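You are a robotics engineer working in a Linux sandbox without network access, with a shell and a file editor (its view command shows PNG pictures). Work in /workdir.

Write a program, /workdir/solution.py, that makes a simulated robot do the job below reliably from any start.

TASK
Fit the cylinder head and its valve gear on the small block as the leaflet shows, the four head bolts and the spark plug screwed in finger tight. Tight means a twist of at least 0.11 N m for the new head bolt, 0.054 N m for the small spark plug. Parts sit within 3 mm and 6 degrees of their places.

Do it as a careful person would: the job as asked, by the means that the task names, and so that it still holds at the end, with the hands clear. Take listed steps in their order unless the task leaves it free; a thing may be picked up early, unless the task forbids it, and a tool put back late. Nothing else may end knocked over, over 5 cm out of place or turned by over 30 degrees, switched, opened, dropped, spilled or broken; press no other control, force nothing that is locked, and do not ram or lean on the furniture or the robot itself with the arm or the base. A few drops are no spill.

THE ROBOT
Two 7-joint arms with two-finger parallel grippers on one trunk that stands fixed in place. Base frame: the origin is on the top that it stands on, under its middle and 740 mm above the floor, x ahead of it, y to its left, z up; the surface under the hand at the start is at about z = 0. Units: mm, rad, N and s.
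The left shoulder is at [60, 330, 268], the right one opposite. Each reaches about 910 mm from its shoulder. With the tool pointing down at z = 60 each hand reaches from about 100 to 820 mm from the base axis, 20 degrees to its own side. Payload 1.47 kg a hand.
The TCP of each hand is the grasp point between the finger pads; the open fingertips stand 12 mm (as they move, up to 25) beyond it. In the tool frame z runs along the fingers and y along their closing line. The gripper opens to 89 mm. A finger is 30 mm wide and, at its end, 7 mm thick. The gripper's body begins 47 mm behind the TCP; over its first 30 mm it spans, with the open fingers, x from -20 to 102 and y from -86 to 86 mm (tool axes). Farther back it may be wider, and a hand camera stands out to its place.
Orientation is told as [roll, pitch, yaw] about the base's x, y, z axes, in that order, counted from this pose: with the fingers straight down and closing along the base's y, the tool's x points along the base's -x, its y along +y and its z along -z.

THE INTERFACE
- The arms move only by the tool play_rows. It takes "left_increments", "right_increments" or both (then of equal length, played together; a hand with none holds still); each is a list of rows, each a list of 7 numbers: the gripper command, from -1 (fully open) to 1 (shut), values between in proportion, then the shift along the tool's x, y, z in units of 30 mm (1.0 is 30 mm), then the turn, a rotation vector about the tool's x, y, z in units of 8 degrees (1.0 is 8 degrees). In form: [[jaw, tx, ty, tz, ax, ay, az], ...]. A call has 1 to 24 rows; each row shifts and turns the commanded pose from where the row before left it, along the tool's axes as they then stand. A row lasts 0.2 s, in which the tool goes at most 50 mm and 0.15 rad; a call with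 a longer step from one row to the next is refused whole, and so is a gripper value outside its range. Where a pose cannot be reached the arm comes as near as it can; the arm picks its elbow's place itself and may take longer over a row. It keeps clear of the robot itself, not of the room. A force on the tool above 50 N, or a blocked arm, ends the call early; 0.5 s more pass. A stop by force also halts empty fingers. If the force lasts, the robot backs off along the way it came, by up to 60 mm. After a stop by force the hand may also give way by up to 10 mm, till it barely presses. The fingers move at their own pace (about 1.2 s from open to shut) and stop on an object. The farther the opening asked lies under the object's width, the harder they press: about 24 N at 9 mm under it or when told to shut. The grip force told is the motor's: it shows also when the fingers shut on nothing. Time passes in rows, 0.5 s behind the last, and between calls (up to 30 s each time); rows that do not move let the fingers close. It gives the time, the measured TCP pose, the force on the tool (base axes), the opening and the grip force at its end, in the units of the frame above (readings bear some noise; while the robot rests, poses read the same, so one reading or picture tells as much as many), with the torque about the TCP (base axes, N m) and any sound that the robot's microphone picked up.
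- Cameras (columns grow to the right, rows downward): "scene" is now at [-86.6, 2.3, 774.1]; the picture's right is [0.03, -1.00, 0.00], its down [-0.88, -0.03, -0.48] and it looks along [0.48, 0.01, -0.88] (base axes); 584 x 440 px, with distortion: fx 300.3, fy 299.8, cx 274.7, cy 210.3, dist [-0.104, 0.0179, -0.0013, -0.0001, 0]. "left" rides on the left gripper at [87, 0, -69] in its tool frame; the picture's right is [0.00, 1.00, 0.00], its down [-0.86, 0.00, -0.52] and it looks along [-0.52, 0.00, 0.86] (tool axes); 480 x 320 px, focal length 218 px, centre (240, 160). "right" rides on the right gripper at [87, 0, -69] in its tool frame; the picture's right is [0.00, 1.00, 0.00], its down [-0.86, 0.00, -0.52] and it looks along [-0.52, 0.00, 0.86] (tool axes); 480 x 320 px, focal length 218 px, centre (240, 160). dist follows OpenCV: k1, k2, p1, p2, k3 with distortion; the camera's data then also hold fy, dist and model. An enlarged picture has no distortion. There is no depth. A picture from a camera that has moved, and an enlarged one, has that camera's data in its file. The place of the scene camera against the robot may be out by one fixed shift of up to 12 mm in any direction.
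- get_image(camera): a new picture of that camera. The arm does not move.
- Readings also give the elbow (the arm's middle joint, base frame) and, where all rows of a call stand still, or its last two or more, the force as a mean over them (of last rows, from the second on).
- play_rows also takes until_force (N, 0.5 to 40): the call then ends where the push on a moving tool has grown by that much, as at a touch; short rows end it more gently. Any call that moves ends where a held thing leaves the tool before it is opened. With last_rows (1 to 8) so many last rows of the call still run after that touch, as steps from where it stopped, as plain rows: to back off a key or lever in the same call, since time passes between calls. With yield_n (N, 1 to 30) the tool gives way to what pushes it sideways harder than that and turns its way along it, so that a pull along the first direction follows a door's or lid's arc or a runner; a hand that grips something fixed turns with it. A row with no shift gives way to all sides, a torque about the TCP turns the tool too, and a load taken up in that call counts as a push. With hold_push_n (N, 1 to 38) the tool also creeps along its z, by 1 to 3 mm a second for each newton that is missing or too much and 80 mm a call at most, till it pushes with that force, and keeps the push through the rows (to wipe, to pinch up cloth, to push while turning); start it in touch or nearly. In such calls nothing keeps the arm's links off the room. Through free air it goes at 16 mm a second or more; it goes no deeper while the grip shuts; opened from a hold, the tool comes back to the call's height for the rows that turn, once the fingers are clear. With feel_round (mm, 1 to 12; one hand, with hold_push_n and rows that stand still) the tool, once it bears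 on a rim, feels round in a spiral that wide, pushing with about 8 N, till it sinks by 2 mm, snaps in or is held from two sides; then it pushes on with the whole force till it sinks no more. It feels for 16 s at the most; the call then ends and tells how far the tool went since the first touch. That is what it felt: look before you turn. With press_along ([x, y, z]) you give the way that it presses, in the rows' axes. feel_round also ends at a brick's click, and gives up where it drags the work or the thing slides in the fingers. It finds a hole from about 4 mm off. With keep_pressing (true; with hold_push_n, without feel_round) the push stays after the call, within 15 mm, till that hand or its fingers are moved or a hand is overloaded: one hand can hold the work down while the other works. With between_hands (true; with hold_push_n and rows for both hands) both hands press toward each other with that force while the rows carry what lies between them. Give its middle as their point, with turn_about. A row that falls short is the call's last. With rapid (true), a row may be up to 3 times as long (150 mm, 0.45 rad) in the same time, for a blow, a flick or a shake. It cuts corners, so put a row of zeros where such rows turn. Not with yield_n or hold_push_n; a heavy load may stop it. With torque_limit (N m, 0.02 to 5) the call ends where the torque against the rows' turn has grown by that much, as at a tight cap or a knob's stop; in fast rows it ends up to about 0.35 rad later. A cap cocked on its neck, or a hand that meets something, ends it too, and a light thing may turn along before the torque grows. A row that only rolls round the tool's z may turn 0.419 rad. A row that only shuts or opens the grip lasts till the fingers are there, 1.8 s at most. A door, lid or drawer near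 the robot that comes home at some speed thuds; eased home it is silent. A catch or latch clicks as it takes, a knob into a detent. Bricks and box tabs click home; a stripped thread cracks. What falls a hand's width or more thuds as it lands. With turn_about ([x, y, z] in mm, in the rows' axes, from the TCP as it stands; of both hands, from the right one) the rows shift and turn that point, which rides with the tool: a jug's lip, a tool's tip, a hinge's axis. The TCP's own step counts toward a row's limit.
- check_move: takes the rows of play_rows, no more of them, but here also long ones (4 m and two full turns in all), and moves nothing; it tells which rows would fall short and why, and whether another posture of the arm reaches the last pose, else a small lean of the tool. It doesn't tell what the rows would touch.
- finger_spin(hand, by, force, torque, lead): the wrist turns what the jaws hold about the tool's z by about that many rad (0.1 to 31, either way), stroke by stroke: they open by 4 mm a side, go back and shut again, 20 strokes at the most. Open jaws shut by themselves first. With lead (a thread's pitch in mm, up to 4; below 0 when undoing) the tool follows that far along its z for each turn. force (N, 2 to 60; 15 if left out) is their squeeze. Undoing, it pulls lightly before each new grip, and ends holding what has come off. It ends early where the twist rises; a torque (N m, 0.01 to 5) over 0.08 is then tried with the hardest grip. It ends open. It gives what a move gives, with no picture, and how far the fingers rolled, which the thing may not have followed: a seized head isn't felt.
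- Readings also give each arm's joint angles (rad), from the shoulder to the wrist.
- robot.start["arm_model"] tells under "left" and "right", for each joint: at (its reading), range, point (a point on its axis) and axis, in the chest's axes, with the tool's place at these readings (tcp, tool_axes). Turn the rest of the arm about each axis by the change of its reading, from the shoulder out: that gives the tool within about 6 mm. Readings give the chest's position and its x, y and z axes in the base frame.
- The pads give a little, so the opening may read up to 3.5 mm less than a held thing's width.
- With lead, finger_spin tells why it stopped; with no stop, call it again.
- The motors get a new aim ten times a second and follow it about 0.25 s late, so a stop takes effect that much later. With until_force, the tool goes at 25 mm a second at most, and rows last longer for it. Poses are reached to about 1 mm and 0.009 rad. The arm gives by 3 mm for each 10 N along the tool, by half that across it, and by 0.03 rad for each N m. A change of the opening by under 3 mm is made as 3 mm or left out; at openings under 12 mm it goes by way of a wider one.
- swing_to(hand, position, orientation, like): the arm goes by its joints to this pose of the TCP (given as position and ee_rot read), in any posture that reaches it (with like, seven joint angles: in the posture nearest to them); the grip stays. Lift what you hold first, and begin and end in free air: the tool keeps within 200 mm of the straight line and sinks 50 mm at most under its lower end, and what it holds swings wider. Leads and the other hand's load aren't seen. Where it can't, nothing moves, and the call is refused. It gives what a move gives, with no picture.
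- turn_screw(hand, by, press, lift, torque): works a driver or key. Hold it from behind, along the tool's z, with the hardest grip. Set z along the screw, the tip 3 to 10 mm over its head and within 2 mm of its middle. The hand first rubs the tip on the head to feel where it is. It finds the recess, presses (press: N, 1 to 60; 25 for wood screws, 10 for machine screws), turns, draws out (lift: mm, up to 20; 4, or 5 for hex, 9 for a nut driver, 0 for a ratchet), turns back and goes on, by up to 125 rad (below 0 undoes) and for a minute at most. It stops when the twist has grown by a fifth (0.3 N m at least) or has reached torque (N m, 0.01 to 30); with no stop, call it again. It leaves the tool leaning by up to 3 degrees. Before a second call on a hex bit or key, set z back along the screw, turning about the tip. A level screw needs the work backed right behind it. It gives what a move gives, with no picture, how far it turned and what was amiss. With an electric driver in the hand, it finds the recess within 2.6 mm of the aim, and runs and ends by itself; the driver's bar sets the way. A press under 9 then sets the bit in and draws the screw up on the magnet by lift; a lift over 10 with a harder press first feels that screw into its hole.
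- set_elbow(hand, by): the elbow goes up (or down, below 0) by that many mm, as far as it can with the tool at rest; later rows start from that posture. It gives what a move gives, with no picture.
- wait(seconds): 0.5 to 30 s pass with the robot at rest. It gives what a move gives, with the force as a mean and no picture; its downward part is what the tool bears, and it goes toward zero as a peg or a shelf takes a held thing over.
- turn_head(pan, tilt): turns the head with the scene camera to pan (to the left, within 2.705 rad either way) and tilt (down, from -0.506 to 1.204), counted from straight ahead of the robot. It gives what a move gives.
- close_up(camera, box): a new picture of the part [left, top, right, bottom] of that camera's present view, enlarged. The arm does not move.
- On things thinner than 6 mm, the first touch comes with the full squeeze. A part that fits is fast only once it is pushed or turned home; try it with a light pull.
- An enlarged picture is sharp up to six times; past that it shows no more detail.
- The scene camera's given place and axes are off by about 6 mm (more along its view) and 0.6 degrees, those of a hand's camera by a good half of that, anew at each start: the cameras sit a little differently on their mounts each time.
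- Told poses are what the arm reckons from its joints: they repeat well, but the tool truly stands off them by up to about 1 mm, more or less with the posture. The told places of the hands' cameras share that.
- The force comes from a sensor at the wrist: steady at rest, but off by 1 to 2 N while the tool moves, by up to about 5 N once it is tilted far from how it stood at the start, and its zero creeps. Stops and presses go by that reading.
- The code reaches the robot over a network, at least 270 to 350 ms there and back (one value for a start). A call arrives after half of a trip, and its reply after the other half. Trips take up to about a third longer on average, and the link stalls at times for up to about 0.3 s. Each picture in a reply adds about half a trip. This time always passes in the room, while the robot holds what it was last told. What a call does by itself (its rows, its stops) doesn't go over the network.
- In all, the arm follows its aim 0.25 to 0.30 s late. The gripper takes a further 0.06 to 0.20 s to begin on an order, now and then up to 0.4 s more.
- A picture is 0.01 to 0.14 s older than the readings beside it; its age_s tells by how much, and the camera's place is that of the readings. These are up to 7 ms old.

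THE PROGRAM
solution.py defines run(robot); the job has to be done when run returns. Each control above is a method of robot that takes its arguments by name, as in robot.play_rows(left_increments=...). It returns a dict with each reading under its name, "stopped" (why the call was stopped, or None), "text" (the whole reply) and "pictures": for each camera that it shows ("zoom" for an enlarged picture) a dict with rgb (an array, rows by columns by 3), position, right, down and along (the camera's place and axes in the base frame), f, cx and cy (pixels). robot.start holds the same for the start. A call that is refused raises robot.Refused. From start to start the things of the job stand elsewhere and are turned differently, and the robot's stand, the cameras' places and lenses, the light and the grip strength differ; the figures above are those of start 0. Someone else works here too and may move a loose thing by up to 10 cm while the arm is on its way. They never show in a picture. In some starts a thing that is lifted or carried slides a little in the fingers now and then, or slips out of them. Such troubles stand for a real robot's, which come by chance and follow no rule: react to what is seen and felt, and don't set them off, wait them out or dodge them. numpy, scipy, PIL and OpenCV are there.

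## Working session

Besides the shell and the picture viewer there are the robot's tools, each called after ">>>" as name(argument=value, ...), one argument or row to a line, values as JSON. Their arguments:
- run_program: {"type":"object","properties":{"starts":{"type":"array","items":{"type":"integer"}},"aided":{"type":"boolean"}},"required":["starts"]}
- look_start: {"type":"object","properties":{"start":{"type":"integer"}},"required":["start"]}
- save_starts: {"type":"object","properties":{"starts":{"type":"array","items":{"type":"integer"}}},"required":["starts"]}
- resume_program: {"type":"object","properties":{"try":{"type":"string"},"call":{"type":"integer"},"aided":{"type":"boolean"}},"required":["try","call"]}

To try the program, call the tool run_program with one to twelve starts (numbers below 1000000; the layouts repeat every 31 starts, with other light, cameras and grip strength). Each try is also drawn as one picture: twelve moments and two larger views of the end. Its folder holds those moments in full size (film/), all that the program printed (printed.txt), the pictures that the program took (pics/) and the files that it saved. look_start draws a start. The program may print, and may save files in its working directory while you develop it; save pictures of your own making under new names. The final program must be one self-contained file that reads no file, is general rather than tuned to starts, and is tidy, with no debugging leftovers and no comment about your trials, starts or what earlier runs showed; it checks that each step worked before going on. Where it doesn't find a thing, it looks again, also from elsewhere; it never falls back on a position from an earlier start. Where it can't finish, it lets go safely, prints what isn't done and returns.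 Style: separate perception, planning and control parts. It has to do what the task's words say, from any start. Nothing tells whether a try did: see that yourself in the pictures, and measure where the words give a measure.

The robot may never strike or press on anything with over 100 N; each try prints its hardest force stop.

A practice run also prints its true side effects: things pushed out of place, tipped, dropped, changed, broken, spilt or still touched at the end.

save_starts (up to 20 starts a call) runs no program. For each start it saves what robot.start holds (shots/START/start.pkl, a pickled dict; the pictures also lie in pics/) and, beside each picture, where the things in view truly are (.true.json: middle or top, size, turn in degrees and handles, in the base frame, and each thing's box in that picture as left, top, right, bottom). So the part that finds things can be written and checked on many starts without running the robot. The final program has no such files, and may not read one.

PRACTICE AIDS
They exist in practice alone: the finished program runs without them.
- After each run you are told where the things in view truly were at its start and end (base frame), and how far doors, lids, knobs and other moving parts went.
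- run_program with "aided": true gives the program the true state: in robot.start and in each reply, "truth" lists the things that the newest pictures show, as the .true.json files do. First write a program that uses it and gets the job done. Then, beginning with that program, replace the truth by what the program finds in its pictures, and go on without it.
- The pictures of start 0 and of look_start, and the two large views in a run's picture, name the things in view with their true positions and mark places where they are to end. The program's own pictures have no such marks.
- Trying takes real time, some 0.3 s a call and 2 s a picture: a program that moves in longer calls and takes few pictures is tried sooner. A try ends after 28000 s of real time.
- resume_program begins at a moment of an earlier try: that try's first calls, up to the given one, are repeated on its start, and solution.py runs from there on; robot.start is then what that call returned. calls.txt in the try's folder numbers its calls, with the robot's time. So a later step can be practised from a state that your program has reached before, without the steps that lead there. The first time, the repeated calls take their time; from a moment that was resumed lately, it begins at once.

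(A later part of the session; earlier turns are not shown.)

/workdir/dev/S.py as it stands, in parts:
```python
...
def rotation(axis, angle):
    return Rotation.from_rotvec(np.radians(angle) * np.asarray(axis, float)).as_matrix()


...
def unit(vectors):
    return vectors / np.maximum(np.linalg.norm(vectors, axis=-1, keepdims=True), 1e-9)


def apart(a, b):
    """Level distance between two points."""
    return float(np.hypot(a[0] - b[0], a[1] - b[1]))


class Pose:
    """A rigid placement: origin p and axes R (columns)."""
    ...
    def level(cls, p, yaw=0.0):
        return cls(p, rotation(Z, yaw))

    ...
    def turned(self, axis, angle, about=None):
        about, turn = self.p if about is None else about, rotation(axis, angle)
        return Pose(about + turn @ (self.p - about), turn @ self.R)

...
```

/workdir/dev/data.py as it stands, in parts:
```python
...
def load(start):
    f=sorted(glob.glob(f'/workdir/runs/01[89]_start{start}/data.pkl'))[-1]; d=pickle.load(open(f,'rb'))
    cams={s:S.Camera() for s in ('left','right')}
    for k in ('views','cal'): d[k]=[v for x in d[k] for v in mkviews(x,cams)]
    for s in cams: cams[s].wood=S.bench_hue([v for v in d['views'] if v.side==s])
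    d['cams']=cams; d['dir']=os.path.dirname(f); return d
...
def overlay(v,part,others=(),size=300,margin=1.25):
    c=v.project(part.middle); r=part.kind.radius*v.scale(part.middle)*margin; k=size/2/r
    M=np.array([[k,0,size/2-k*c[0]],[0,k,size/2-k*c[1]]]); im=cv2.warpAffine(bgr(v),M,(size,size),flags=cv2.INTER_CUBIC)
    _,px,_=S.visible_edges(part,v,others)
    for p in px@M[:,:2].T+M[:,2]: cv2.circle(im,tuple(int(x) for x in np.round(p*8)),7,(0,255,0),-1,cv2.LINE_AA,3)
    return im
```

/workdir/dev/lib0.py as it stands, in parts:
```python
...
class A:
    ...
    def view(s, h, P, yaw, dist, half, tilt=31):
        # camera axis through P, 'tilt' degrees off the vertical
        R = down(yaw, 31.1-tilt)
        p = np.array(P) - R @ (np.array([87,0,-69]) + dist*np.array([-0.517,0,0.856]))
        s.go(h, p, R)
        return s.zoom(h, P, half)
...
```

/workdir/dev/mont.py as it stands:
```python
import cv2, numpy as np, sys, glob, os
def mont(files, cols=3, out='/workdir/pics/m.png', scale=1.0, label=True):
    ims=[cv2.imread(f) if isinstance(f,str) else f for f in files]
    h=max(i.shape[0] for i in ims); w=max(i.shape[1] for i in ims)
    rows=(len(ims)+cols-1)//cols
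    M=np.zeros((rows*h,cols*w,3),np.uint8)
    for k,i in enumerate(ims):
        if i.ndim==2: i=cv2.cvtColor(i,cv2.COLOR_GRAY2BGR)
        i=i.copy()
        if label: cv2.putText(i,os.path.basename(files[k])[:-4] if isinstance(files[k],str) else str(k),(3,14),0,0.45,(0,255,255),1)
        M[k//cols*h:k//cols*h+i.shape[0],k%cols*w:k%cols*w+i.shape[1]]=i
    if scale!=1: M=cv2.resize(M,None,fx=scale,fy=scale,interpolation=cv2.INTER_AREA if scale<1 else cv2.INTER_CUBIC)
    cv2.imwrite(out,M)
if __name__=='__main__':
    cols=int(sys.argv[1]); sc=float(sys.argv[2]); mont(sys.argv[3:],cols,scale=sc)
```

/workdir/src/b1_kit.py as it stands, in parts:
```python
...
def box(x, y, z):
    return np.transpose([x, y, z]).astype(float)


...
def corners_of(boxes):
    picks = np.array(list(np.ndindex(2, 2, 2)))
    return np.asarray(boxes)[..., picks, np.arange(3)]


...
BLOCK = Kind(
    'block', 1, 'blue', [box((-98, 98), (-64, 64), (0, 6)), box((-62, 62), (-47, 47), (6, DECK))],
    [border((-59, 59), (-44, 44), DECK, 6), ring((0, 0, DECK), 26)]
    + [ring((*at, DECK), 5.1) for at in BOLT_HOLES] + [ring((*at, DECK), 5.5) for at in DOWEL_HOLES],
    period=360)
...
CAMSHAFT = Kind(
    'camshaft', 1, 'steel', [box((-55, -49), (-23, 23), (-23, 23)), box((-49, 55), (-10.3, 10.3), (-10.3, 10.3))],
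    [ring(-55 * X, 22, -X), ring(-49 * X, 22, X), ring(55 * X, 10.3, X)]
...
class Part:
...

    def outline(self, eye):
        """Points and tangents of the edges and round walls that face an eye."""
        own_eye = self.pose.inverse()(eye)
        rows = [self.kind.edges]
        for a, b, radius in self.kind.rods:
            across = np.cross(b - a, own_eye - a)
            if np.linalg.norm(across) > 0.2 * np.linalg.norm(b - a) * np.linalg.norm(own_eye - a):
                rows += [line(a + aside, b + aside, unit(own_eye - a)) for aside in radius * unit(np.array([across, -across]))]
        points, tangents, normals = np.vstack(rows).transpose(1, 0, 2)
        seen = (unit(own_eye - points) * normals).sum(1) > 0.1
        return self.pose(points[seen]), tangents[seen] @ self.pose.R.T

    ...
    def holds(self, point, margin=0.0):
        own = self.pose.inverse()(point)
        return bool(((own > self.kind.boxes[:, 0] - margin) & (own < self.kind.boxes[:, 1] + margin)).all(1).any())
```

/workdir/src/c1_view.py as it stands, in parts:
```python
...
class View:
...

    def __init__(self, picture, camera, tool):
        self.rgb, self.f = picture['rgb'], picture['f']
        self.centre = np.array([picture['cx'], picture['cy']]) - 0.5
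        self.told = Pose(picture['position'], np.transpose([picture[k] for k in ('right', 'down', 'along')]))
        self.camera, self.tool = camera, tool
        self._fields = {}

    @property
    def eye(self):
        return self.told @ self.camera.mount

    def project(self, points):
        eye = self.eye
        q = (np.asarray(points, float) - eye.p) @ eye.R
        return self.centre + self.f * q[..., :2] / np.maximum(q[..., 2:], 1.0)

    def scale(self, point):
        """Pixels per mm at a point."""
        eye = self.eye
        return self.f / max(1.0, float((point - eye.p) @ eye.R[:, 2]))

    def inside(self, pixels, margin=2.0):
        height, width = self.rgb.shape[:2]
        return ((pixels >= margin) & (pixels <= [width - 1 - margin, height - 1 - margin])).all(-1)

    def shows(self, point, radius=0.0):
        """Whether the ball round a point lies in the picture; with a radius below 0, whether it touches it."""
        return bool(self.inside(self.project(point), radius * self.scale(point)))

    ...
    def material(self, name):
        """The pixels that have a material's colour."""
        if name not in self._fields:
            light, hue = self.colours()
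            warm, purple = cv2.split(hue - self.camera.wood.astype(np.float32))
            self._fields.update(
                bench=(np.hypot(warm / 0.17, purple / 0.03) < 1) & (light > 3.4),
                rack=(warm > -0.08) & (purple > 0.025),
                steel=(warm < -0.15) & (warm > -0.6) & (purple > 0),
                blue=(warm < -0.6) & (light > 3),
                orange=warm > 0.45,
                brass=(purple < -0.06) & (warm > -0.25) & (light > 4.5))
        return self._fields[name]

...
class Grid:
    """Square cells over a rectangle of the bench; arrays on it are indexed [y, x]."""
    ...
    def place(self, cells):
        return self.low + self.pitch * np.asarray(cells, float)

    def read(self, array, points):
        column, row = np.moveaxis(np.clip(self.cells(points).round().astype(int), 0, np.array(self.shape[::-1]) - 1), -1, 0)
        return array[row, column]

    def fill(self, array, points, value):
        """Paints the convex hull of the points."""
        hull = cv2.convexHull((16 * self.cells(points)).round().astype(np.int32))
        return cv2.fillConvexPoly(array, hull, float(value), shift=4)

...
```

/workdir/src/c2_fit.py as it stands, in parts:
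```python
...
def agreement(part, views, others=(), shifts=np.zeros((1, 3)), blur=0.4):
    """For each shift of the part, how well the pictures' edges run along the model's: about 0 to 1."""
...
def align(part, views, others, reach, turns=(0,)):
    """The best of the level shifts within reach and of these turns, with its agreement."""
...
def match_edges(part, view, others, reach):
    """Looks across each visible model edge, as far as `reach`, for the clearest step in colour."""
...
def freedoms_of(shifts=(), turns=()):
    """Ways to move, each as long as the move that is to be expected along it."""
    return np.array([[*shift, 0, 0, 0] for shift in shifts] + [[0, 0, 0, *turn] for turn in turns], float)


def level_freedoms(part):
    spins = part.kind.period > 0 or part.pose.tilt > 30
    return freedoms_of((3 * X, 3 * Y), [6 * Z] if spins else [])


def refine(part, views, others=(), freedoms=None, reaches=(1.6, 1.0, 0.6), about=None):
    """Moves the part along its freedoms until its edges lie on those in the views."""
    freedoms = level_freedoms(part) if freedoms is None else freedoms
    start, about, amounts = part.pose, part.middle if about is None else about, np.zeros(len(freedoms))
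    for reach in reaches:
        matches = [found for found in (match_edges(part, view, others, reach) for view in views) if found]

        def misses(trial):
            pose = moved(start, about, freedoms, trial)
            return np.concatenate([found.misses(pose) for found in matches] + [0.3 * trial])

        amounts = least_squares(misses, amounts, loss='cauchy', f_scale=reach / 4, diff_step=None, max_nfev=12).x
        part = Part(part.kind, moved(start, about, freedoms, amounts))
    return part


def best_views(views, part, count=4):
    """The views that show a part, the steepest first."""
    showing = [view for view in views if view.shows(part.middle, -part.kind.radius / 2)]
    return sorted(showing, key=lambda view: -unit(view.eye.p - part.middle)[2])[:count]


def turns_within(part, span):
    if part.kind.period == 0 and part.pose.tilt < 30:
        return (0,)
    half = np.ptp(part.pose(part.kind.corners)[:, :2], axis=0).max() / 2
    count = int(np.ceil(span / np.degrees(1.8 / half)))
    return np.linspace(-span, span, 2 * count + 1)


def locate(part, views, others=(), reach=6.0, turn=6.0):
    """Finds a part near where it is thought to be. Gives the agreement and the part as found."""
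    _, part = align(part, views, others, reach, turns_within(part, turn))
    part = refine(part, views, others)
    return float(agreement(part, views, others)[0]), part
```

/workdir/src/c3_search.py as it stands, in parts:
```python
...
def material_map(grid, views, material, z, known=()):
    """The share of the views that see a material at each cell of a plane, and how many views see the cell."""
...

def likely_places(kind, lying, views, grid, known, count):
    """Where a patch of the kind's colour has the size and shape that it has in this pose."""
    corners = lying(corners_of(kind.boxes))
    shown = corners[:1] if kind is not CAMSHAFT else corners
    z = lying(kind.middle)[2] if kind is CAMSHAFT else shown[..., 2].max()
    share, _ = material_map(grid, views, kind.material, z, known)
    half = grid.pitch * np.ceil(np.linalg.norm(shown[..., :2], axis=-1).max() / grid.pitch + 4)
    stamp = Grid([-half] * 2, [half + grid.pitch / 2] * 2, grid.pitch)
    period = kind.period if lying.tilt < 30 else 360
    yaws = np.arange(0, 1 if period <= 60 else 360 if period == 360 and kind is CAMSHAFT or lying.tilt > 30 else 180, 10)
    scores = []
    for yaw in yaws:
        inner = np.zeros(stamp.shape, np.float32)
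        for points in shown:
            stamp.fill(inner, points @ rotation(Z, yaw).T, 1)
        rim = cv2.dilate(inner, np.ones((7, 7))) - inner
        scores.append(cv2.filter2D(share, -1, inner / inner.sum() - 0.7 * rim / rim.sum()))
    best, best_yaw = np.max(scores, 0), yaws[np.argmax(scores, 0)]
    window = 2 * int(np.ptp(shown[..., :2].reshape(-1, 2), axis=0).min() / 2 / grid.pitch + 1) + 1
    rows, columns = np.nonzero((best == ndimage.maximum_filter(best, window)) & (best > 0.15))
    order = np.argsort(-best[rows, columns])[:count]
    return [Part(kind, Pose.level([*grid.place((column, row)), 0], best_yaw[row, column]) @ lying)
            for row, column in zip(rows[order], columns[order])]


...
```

```bash
cd /workdir; python3 - <<'E'
import re
p='src/c3_search.py'; s=open(p).read()
a=s.index('def likely_places'); 
s=s[:a]+'''def likely_places(part, views, grid, known, count):
    """The part, shifted and turned to where a patch of its colour has its size and shape."""
    corners = part.pose(corners_of(part.kind.boxes))
    share, _ = material_map(grid, views, part.kind.material, corners[0, :, 2].max(), known)
    half = grid.pitch * np.ceil(np.linalg.norm(corners[..., :2], axis=-1).max() / grid.pitch + 4)
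    stamp = Grid([-half] * 2, [half + grid.pitch / 2] * 2, grid.pitch)
    yaws, scores = np.arange(0, max(part.period, 1), 10), []
    for yaw in yaws:
        inner = np.zeros(stamp.shape, np.float32)
        for points in corners:
            stamp.fill(inner, points @ rotation(Z, yaw).T, 1)
        rim = cv2.dilate(inner, np.ones((7, 7))) - inner
        scores.append(cv2.filter2D(share, -1, inner / inner.sum() - 0.7 * rim / rim.sum()))
    best, best_yaw = np.max(scores, 0), yaws[np.argmax(scores, 0)]
    window = 2 * int(np.ptp(corners[..., :2].reshape(-1, 2), axis=0).min() / 2 / grid.pitch + 1) + 1
    rows, columns = np.nonzero((best == ndimage.maximum_filter(best, window)) & (best > 0.12))
    order = np.argsort(-best[rows, columns])[:count]
    return [Part(part.kind, Pose.level([*grid.place((column, row)), 0], best_yaw[row, column]) @ part.pose)
            for row, column in zip(rows[order], columns[order])]


def search(kind, views, grid, known, count, poses=None, height_play=0.0):
    """The parts of a kind that the views show, apart from those known, each with its agreement, the best first."""
    results = []
    for pose in poses or kind.laid_out:
        for guess in likely_places(Part(kind, pose), views, grid, known, 2 * count + 3):
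            near = best_views(views, guess)
            for flip in ((0, 180) if guess.period == 360 else (0,)) if near else ():
                part = Part(kind, guess.pose.turned(Z, flip, guess.middle))
                results.append(locate(part, near, known, 5 + kind.radius / 10, 30 if guess.period == 60 else 8, height_play))
    found = []
    for score, part in sorted(results, key=lambda result: -result[0]):
        if not any(other.holds(part.middle) or part.holds(other.middle) for other in [*known, *(p for _, p in found)]):
            found.append((score, part))
    return found


def calibrate(camera, views, block):
    """Learns the camera's mount from views of the bare deck. Gives the block as this camera then sees it."""
    sightings = [(view, *locate(block, [view], reach=12, turn=2, height_play=12)) for view in views]
    matches = [match_edges(seen, view, (), 0.6) for view, score, seen in sightings if score > 0.7]
    spread = np.array([4, 4, 7, 0.4, 0.4, 0.4, 10, 10, 3])

    def block_pose(values):
        return Pose.level([block.pose.p[0] + values[6], block.pose.p[1] + values[7], 0], block.pose.yaw + values[8])

    def misses(values):
        camera.mount = Pose(values[:3], rotation(values[3:6], 1))
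        return np.concatenate([found.misses(block_pose(values)) for found in matches] + [values / spread])

    values = least_squares(misses, np.zeros(9), loss='soft_l1', f_scale=0.5).x
    fitted = len(matches) >= 4 and np.median(np.abs(misses(values))) < 0.5
    return Part(BLOCK, block_pose(values)) if fitted else None
'''
open(p,'w').write(s)
p='src/c2_fit.py'; s=open(p).read()
s=s.replace('''def level_freedoms(part):
    spins = part.kind.period > 0 or part.pose.tilt > 30
    return freedoms_of((3 * X, 3 * Y), [6 * Z] if spins else [])


def refine(part, views, others=(), freedoms=None, reaches=(1.6, 1.0, 0.6), about=None):
    """Moves the part along its freedoms until its edges lie on those in the views."""
    freedoms = level_freedoms(part) if freedoms is None else freedoms
''','''def refine(part, views, others, freedoms, reaches=(1.6, 1.0, 0.6), about=None):
    """Moves the part along its freedoms until its edges lie on those in the views."""
''').replace(", diff_step=None","")
a=s.index('def turns_within')
s=s[:a]+'''def locate(part, views, others=(), reach=6.0, turn=6.0, height_play=0.0):
    """Finds a part near where it is thought to be. Gives the agreement and the part as found."""
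    half = np.ptp(part.pose(part.kind.corners)[:, :2], axis=0).max() / 2
    count = int(np.ceil(turn / np.degrees(1.8 / half))) if part.period else 0
    _, part = align(part, views, others, reach, turn / max(count, 1) * np.arange(-count, count + 1))
    freedoms = freedoms_of([3 * X, 3 * Y, height_play * Z], [6 * Z] if part.period else [])
    part = refine(part, views, others, freedoms, ((4, 3) if height_play > 8 else ()) + (1.6, 1.0, 0.6))
    return float(agreement(part, views, others)[0]), part
'''
s=s.replace('''def best_views(views, part, count=4):
    """The views that show a part, the steepest first."""
    showing = [view for view in views if view.shows(part.middle, -part.kind.radius / 2)]
    return sorted(showing, key=lambda view: -unit(view.eye.p - part.middle)[2])[:count]
''','''def best_views(views, part, count=3):
    """The views of a part from the few places that look down on it most steeply."""
    showing = [view for view in views if view.inside(view.project(part.outline(view.eye.p)[0])).mean() > 0.1]
    slants = [round(1 - unit(view.eye.p - part.middle)[2], 3) for view in showing]
    return [view for view, slant in zip(showing, slants) if slant in sorted(set(slants))[:count]]
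''')
open(p,'w').write(s)
p='src/b1_kit.py'; s=open(p).read()
s=s.replace('''    def outline(self, eye):''','''    @property
    def period(self):
        """The turn about the vertical that leaves it alike; 0 for any."""
        return 360 if self.pose.tilt > 30 else self.kind.period

    def outline(self, eye):''')
s=s.replace("[box((-55, -49), (-23, 23), (-23, 23)), box((-49, 55), (-10.3, 10.3), (-10.3, 10.3))]","[box((-49, 55), (-10.3, 10.3), (-10.3, 10.3)), box((-55, -49), (-23, 23), (-23, 23))]")
open(p,'w').write(s)
p='src/c1_view.py'; s=open(p).read()
s=s.replace("blue=(warm < -0.6)","blue=(warm < -0.48)").replace("(warm > -0.6) & (purple > 0)","(warm > -0.56) & (purple > 0)")
open(p,'w').write(s)
E
cat >> dev/data.py <<'E'
TR={0:(335,-20),1:(335,-20),2:(335,180),3:(335,30),4:(285,-70),5:(235,230),6:(285,130),7:(285,230),8:(335,-20),9:(285,130),10:(335,-220),11:(335,-120)}
NAMES={'head':'cylinder head','gasket':'head gasket','camshaft':'short camshaft','cap':'camshaft cap','bolt':'head bolt','plug':'spark plug','washer':'head washer','tappet':'tappet','spring':'valve spring','dowel':'head dowel'}
def calibrated(s):
    d=load(s); b=S.Part(S.BLOCK,S.Pose.level([*TR[s],0],-90))
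    for side,cam in d['cams'].items():
        vs=[v for v in d['cal'] if v.side==side][:6]+[v for v in d['views'] if v.side==side and v.shows(b.pose([0,0,80]),10)]
        r=S.calibrate(cam,vs,b)
        if r is None: print('nocal',s,side); cam.mount=S.Pose()
    d['block']=b; return d
E
cat > dev/t5.py <<'E'
import sys; sys.path.insert(0,'/workdir/dev')
from data import *
G=S.Grid((0,-780),(720,780),2.); ims=[]
for s in map(int,sys.argv[1:]):
    d=load(s); t=time.time()
    r=[x for side in d['cams'] for x in S.search(S.BLOCK,[v for v in d['views'] if v.side==side],G,[],0,height_play=12)[:1]]
    print(s,[(round(sc,2),p.pose.p.round(1),round(p.pose.yaw,1)) for sc,p in r],round(time.time()-t,1))
    d=calibrated(s); b=d['block']
    if s in (0,2,3,4,8):
      for side in d['cams']:
        vs=[v for v in d['cal'] if v.side==side][5:]
        ps=[S.locate(b,[v],reach=3,turn=1)[1].pose.p for v in vs]; print('  zoom30-zoom110 in cam axes',((ps[1]-ps[2])@vs[0].eye.R)[:2],d['cams'][side].mount.p)
E
python3 dev/t5.py 0 1 2 3 4 5 6 7 8 9 10 11
```

```text
0 [(0.98, array([334.6, -19.5,   4.8]), -89.8), (0.87, array([332.3, -17.5,  -1.4]), -90.3)] 2.8
  zoom30-zoom110 in cam axes [-0.03 -0.31] [-0.61 -0.87  5.33]
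  zoom30-zoom110 in cam axes [ 0.25 -0.2 ] [ 1.24  0.23 -4.64]
1 [(0.98, array([334.3, -26.1,  -5.5]), -89.7), (0.96, array([333.8, -20.3,   3.3]), -90.1)] 2.6
2 [(0.95, array([336.2, 182.7,   2.6]), -90.0), (0.32, array([355.3, 137.6,  -5.7]), -148.4)] 3.3
  zoom30-zoom110 in cam axes [-0.01  0.07] [2.92 1.08 2.51]
  zoom30-zoom110 in cam axes [ 0.04 -0.2 ] [-0.49  6.26 -1.32]
3 [(0.96, array([341.4,  27. ,   3.8]), -89.8), (0.94, array([337.3,  28. ,  -2.9]), -90.1)] 3.3
  zoom30-zoom110 in cam axes [-0.34 -0.25] [ 0.08 -0.23  1.79]
  zoom30-zoom110 in cam axes [-0.05 -0.09] [-1.19  1.47 -2.39]
4 [(0.98, array([278.7, -65.1, -10. ]), -90.1), (0.95, array([284.2, -71.3,  -6. ]), -89.9)] 3.1
  zoom30-zoom110 in cam axes [-0.29  0.01] [ 4.29  1.04 -8.34]
  zoom30-zoom110 in cam axes [ 0.   -0.41] [-0.71  1.76 -4.84]
5 [(0.97, array([232. , 225.2,  -1.1]), -90.2), (0.16, array([242.6, 147.6,  -6. ]), -55.6)] 3.9
6 [(0.95, array([285.1, 130.5,  -2.7]), -89.7), (0.91, array([276.7, 131.6,  -0.7]), -89.8)] 2.4
7 [(0.94, array([282.7, 229.7,  -1. ]), -89.9), (0.21, array([293.4, 149.5,   4.1]), -146.5)] 2.7
8 [(0.98, array([341.3, -19.6,   6.1]), -89.8), (0.97, array([335.2, -22.1,  -0.3]), -90.2)] 2.4
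  zoom30-zoom110 in cam axes [-0.22 -0.02] [1.67 0.78 6.57]
  zoom30-zoom110 in cam axes [-0.27 -0.23] [ 0.67 -0.36 -0.21]
9 [(0.89, array([282.8, 132.4, -10. ]), -90.3), (0.93, array([283.9, 133.1,  -3.6]), -89.9)] 2.4
10 [(0.86, array([ 331.5, -218.8,   -0.7]), -89.8)] 2.1
11 [(0.32, array([363.8, -64.3,  -7.3]), 158.5), (0.98, array([ 329.5, -120.5,   -4.1]), -89.9)] 3.0
```

```bash
cd /workdir; cat > dev/t8.py <<'E'
import sys; sys.path.insert(0,'/workdir/dev')
from data import *
for s in (0,2,3,4,8,11):
    d=load(s)
    for side in d['cams']:
        a,b=[v for v in d['cal'] if v.side==side][6:]
        k=b.f/a.f; M=np.array([[k,0,b.centre[0]-k*a.centre[0]],[0,k,b.centre[1]-k*a.centre[1]]],np.float32)
        A=cv2.GaussianBlur(a.rgb.mean(2).astype(np.float32),(0,0),0.9/k); B=b.rgb.mean(2).astype(np.float32)
        cc,W=cv2.findTransformECC(A,B,M.copy(),cv2.MOTION_AFFINE,(3,100,1e-6),None,1)
        c=np.array([240,160,1]); print(s,side,round(k,2),round(cc,3),(W-M)@c)
E
python3 dev/t8.py
cat > dev/t9.py <<'E'
import sys; sys.path.insert(0,'/workdir/dev')
from data import *
G=S.Grid((0,-780),(720,780),2.); ims=[]
for s in map(int,sys.argv[1:]):
    d=calibrated(s); known=[d['block']]; t=time.time(); line=f'{s}:'
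    for kind in S.LOOSE_KINDS:
        r=S.search(kind,d['views'],G,known,kind.count)
        tr=[np.array(x['centre']) for x in d['truth'] if NAMES[kind.name] in x['name']]
        line+=f' {kind.name}'
        for sc,p in r[:kind.count]:
            e=min([S.apart(p.middle,c) for c in tr],default=-1); line+=f' {sc:.2f}'+(f'(!{e:.0f})' if e>2.2 else '')
            known.append(p)
            if e>2.2 or sc<.5: ims.append(overlay(S.best_views(d['views'],p)[0],p,size=200,margin=1.6))
        if len(r)>kind.count: line+=f' /{r[kind.count][0]:.2f}'
        if len(r)<kind.count: line+=' MISSING'
    print(line,round(time.time()-t))
if ims: mont(ims[:35],7)
E
python3 dev/t9.py 0 1 2 3 4 5 6 7 8 9 10 11
```

```text
0 left 0.27 0.992 [-0.06  0.13]
0 right 0.27 0.994 [-0.08  0.07]
2 left 0.27 0.985 [-0.01  0.05]
2 right 0.27 0.988 [-0.12  0.09]
3 left 0.27 0.987 [-0.03 -0.04]
3 right 0.27 0.993 [-0.19  0.01]
4 left 0.27 0.984 [-0.27  0.12]
4 right 0.27 0.993 [-0.08 -0.06]
8 left 0.27 0.992 [-0.04  0.01]
8 right 0.27 0.995 [-0.12  0.07]
11 left 0.27 0.992 [ 0.02 -0.  ]
11 right 0.27 0.993 [-0.12  0.08]
0: head 0.92 /0.15 gasket 0.95 /0.29 camshaft 0.23(!431) /0.18 cap 0.97 0.96 /0.24 bolt 0.32(!342) 0.28(!664) 0.23(!460) 0.22(!339) /0.21 plug 0.17 /0.14 washer 0.86 0.85 0.84 0.61(!72) /0.55 tappet 0.91 0.88 /0.23 spring 0.88 0.86 /0.31 dowel 0.26(!393) 0.24(!454) /0.15 19
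1: head 0.88 /0.18 gasket 0.94 /0.27 camshaft 0.28(!548) /0.18 cap 0.96 0.96 /0.27 bolt 0.30(!733) 0.28(!115) 0.24(!356) 0.19(!141) /0.19 plug 0.25 /0.14 washer 0.89 0.88 0.88 0.85 /0.62 tappet 0.83 0.25(!251) /0.22 spring 0.84 0.84 /0.40 dowel 0.20(!680) 0.20(!1022) /0.19 16
2: head 0.88 /0.13 gasket 0.93 camshaft 0.23(!501) /0.16 cap 0.97 0.97 /0.44 bolt 0.33(!644) 0.13(!194) 0.11(!748) 0.09(!821) /0.09 plug 0.26 /0.20 washer 0.91 0.90 0.89 0.88 /0.53 tappet 0.92 0.88 /0.42 spring 0.91 0.85 /0.18 dowel 0.49(!439) 0.24(!321) /0.24 18
3: head 0.90 /0.13 gasket 0.93(!3) /0.22 camshaft 0.20(!718) /0.19 cap 0.93(!2) 0.92(!3) /0.23 bolt 0.25(!166) 0.22(!645) 0.22(!415) 0.14(!181) /0.10 plug 0.31 /0.14 washer 0.94 0.92 0.92 0.92 /0.58 tappet 0.96 0.88 /0.20 spring 0.84 0.83 /0.28 dowel 0.25(!538) 0.20(!192) /0.19 15
4: head 0.91 /0.12 gasket 0.97 camshaft 0.19(!636) /0.18 cap 0.92 0.91 /0.25 bolt 0.38(!672) 0.23(!382) 0.20(!505) 0.19(!421) /0.19 plug 0.24 /0.20 washer 0.94 0.94 0.94 0.92 /0.54 tappet 0.94 0.90 /0.26 spring 0.88 0.87 /0.25 dowel 0.31(!257) 0.19(!629) /0.17 16
5: head 0.93 /0.12 gasket 0.95 /0.06 camshaft 0.33 /0.15 cap 0.97 0.97 /0.45 bolt 0.33(!552) 0.23(!691) 0.21(!474) 0.15(!241) /0.12 plug 0.19 /0.17 washer 0.95 0.87 0.87 0.85 /0.54 tappet 0.88 0.86 /0.23 spring 0.91 0.86 /0.17 dowel 0.42(!259) 0.39(!252) /0.37 18
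6: head 0.83 /0.11 gasket 0.90 /0.10 camshaft 0.43 /0.17 cap 0.96 0.74 /0.36 bolt 0.35(!817) 0.26(!801) 0.24(!384) 0.20(!269) /0.19 plug 0.14 /0.08 washer 0.94 0.92 0.90 0.89 /0.62 tappet 0.91 0.91 /0.20 spring 0.87 0.83 /0.28 dowel 0.52(!650) 0.38(!647) /0.33 19
7: head 0.91 /0.12 gasket 0.96 camshaft 0.37 /0.20 cap 0.96(!135) 0.95 /0.35 bolt 0.31(!546) 0.25(!518) 0.23(!364) 0.22(!438) /0.20 plug 0.24(!411) /0.19 washer 0.92 0.92 0.91 0.89 /0.54 tappet 0.92 0.81 /0.32 spring 0.90 0.84 /0.29 dowel 0.44(!612) 0.32(!454) /0.31 18
8: head 0.94 /0.15 gasket 0.94 /0.26 camshaft 0.12(!434) /0.11 cap 0.95 0.91 /0.26 bolt 0.32(!320) 0.25(!486) 0.22(!738) 0.21(!311) /0.21 plug 0.18 /0.18 washer 0.96 0.95 0.94 0.93 /0.63 tappet 0.88 0.76 /0.41 spring 0.90 0.80 /0.36 dowel 0.26(!483) 0.23(!745) /0.19 16
9: head 0.92 /0.10 gasket 0.96 camshaft 0.18(!322) /0.16 cap 0.96 0.96 /0.26 bolt 0.30(!721) 0.26(!703) 0.21(!247) 0.20(!464) /0.15 plug 0.20 /0.13 washer 0.88 0.86 0.83 0.80 /0.61 tappet 0.91 0.88 /0.17 spring 0.88 0.85 /0.15 dowel 0.50(!379) 0.21(!389) /0.18 18
10: head 0.81 /0.16 gasket 0.83 camshaft 0.27(!729) /0.25 cap 0.97 0.85 /0.33 bolt 0.27(!206) 0.27(!216) 0.24(!877) 0.24(!163) /0.23 plug 0.20 /0.16 washer 0.92 0.92 0.82 0.63(!267) /0.53 tappet 0.83 0.21(!280) /0.20 spring 0.86 0.83 /0.46 dowel 0.42(!257) 0.34(!474) /0.32 16
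11: head 0.88 /0.15 gasket 0.89 camshaft 0.15(!503) /0.11 cap 0.94 0.93 /0.31 bolt 0.62(!169) 0.37(!394) 0.37(!129) 0.27(!474) /0.16 plug 0.12 /0.11 washer 0.92 0.92 0.92 0.90 /0.55 tappet 0.83 0.24(!240) /0.21 spring 0.88 0.86 /0.22 dowel 0.34(!313) 0.23(!290) /0.17 15
```

```bash
cd /workdir; cat > dev/t10.py <<'E'
import sys; sys.path.insert(0,'/workdir/dev')
from data import *
ims=[]
for s in map(int,sys.argv[1:]):
    d=calibrated(s); line=f'{s}'
    for kind in (S.CAMSHAFT,S.BOLT,S.DOWEL,S.PLUG):
        tr=[x for x in d['truth'] if NAMES[kind.name] in x['name']]
        for x in tr[:1]:
            p=S.Part(kind,S.Pose.level([*x['centre'][:2],0],x['yaw'])@kind.laid_out[0]); vs=S.best_views(d['views'],p)
            sc,q=S.locate(p,vs,reach=3,turn=4); line+=f' {kind.name} {sc:.2f} {(q.pose.p-p.pose.p)[:2]} {q.pose.yaw-p.pose.yaw:.0f}'
            vs=[v for v in vs if v.shows(q.middle,kind.radius*.5)]
            ims+=[overlay(v,q,size=260,margin=1.0 if kind.radius>30 else 1.3) for v in vs[:2]]
    print(line)
mont(ims,6)
E
python3 dev/t10.py 0 3 7 
```

```text
0 camshaft 0.36 [-0.82 -0.06] -0 bolt 0.47 [-0.22 -0.49] -1 dowel 0.62 [-0.09  0.17] 0
3 camshaft 0.44 [2.59 1.28] 0 bolt 0.64 [0.35 0.09] -1 dowel 0.63 [0.48 0.26] 0
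7 camshaft 0.21 [-1.73  0.47] 1 bolt 0.52 [0.47 0.13] 0 dowel 0.80 [ 0.15 -0.78] 0 plug 0.60 [ 0.22 -0.2 ] 0
```

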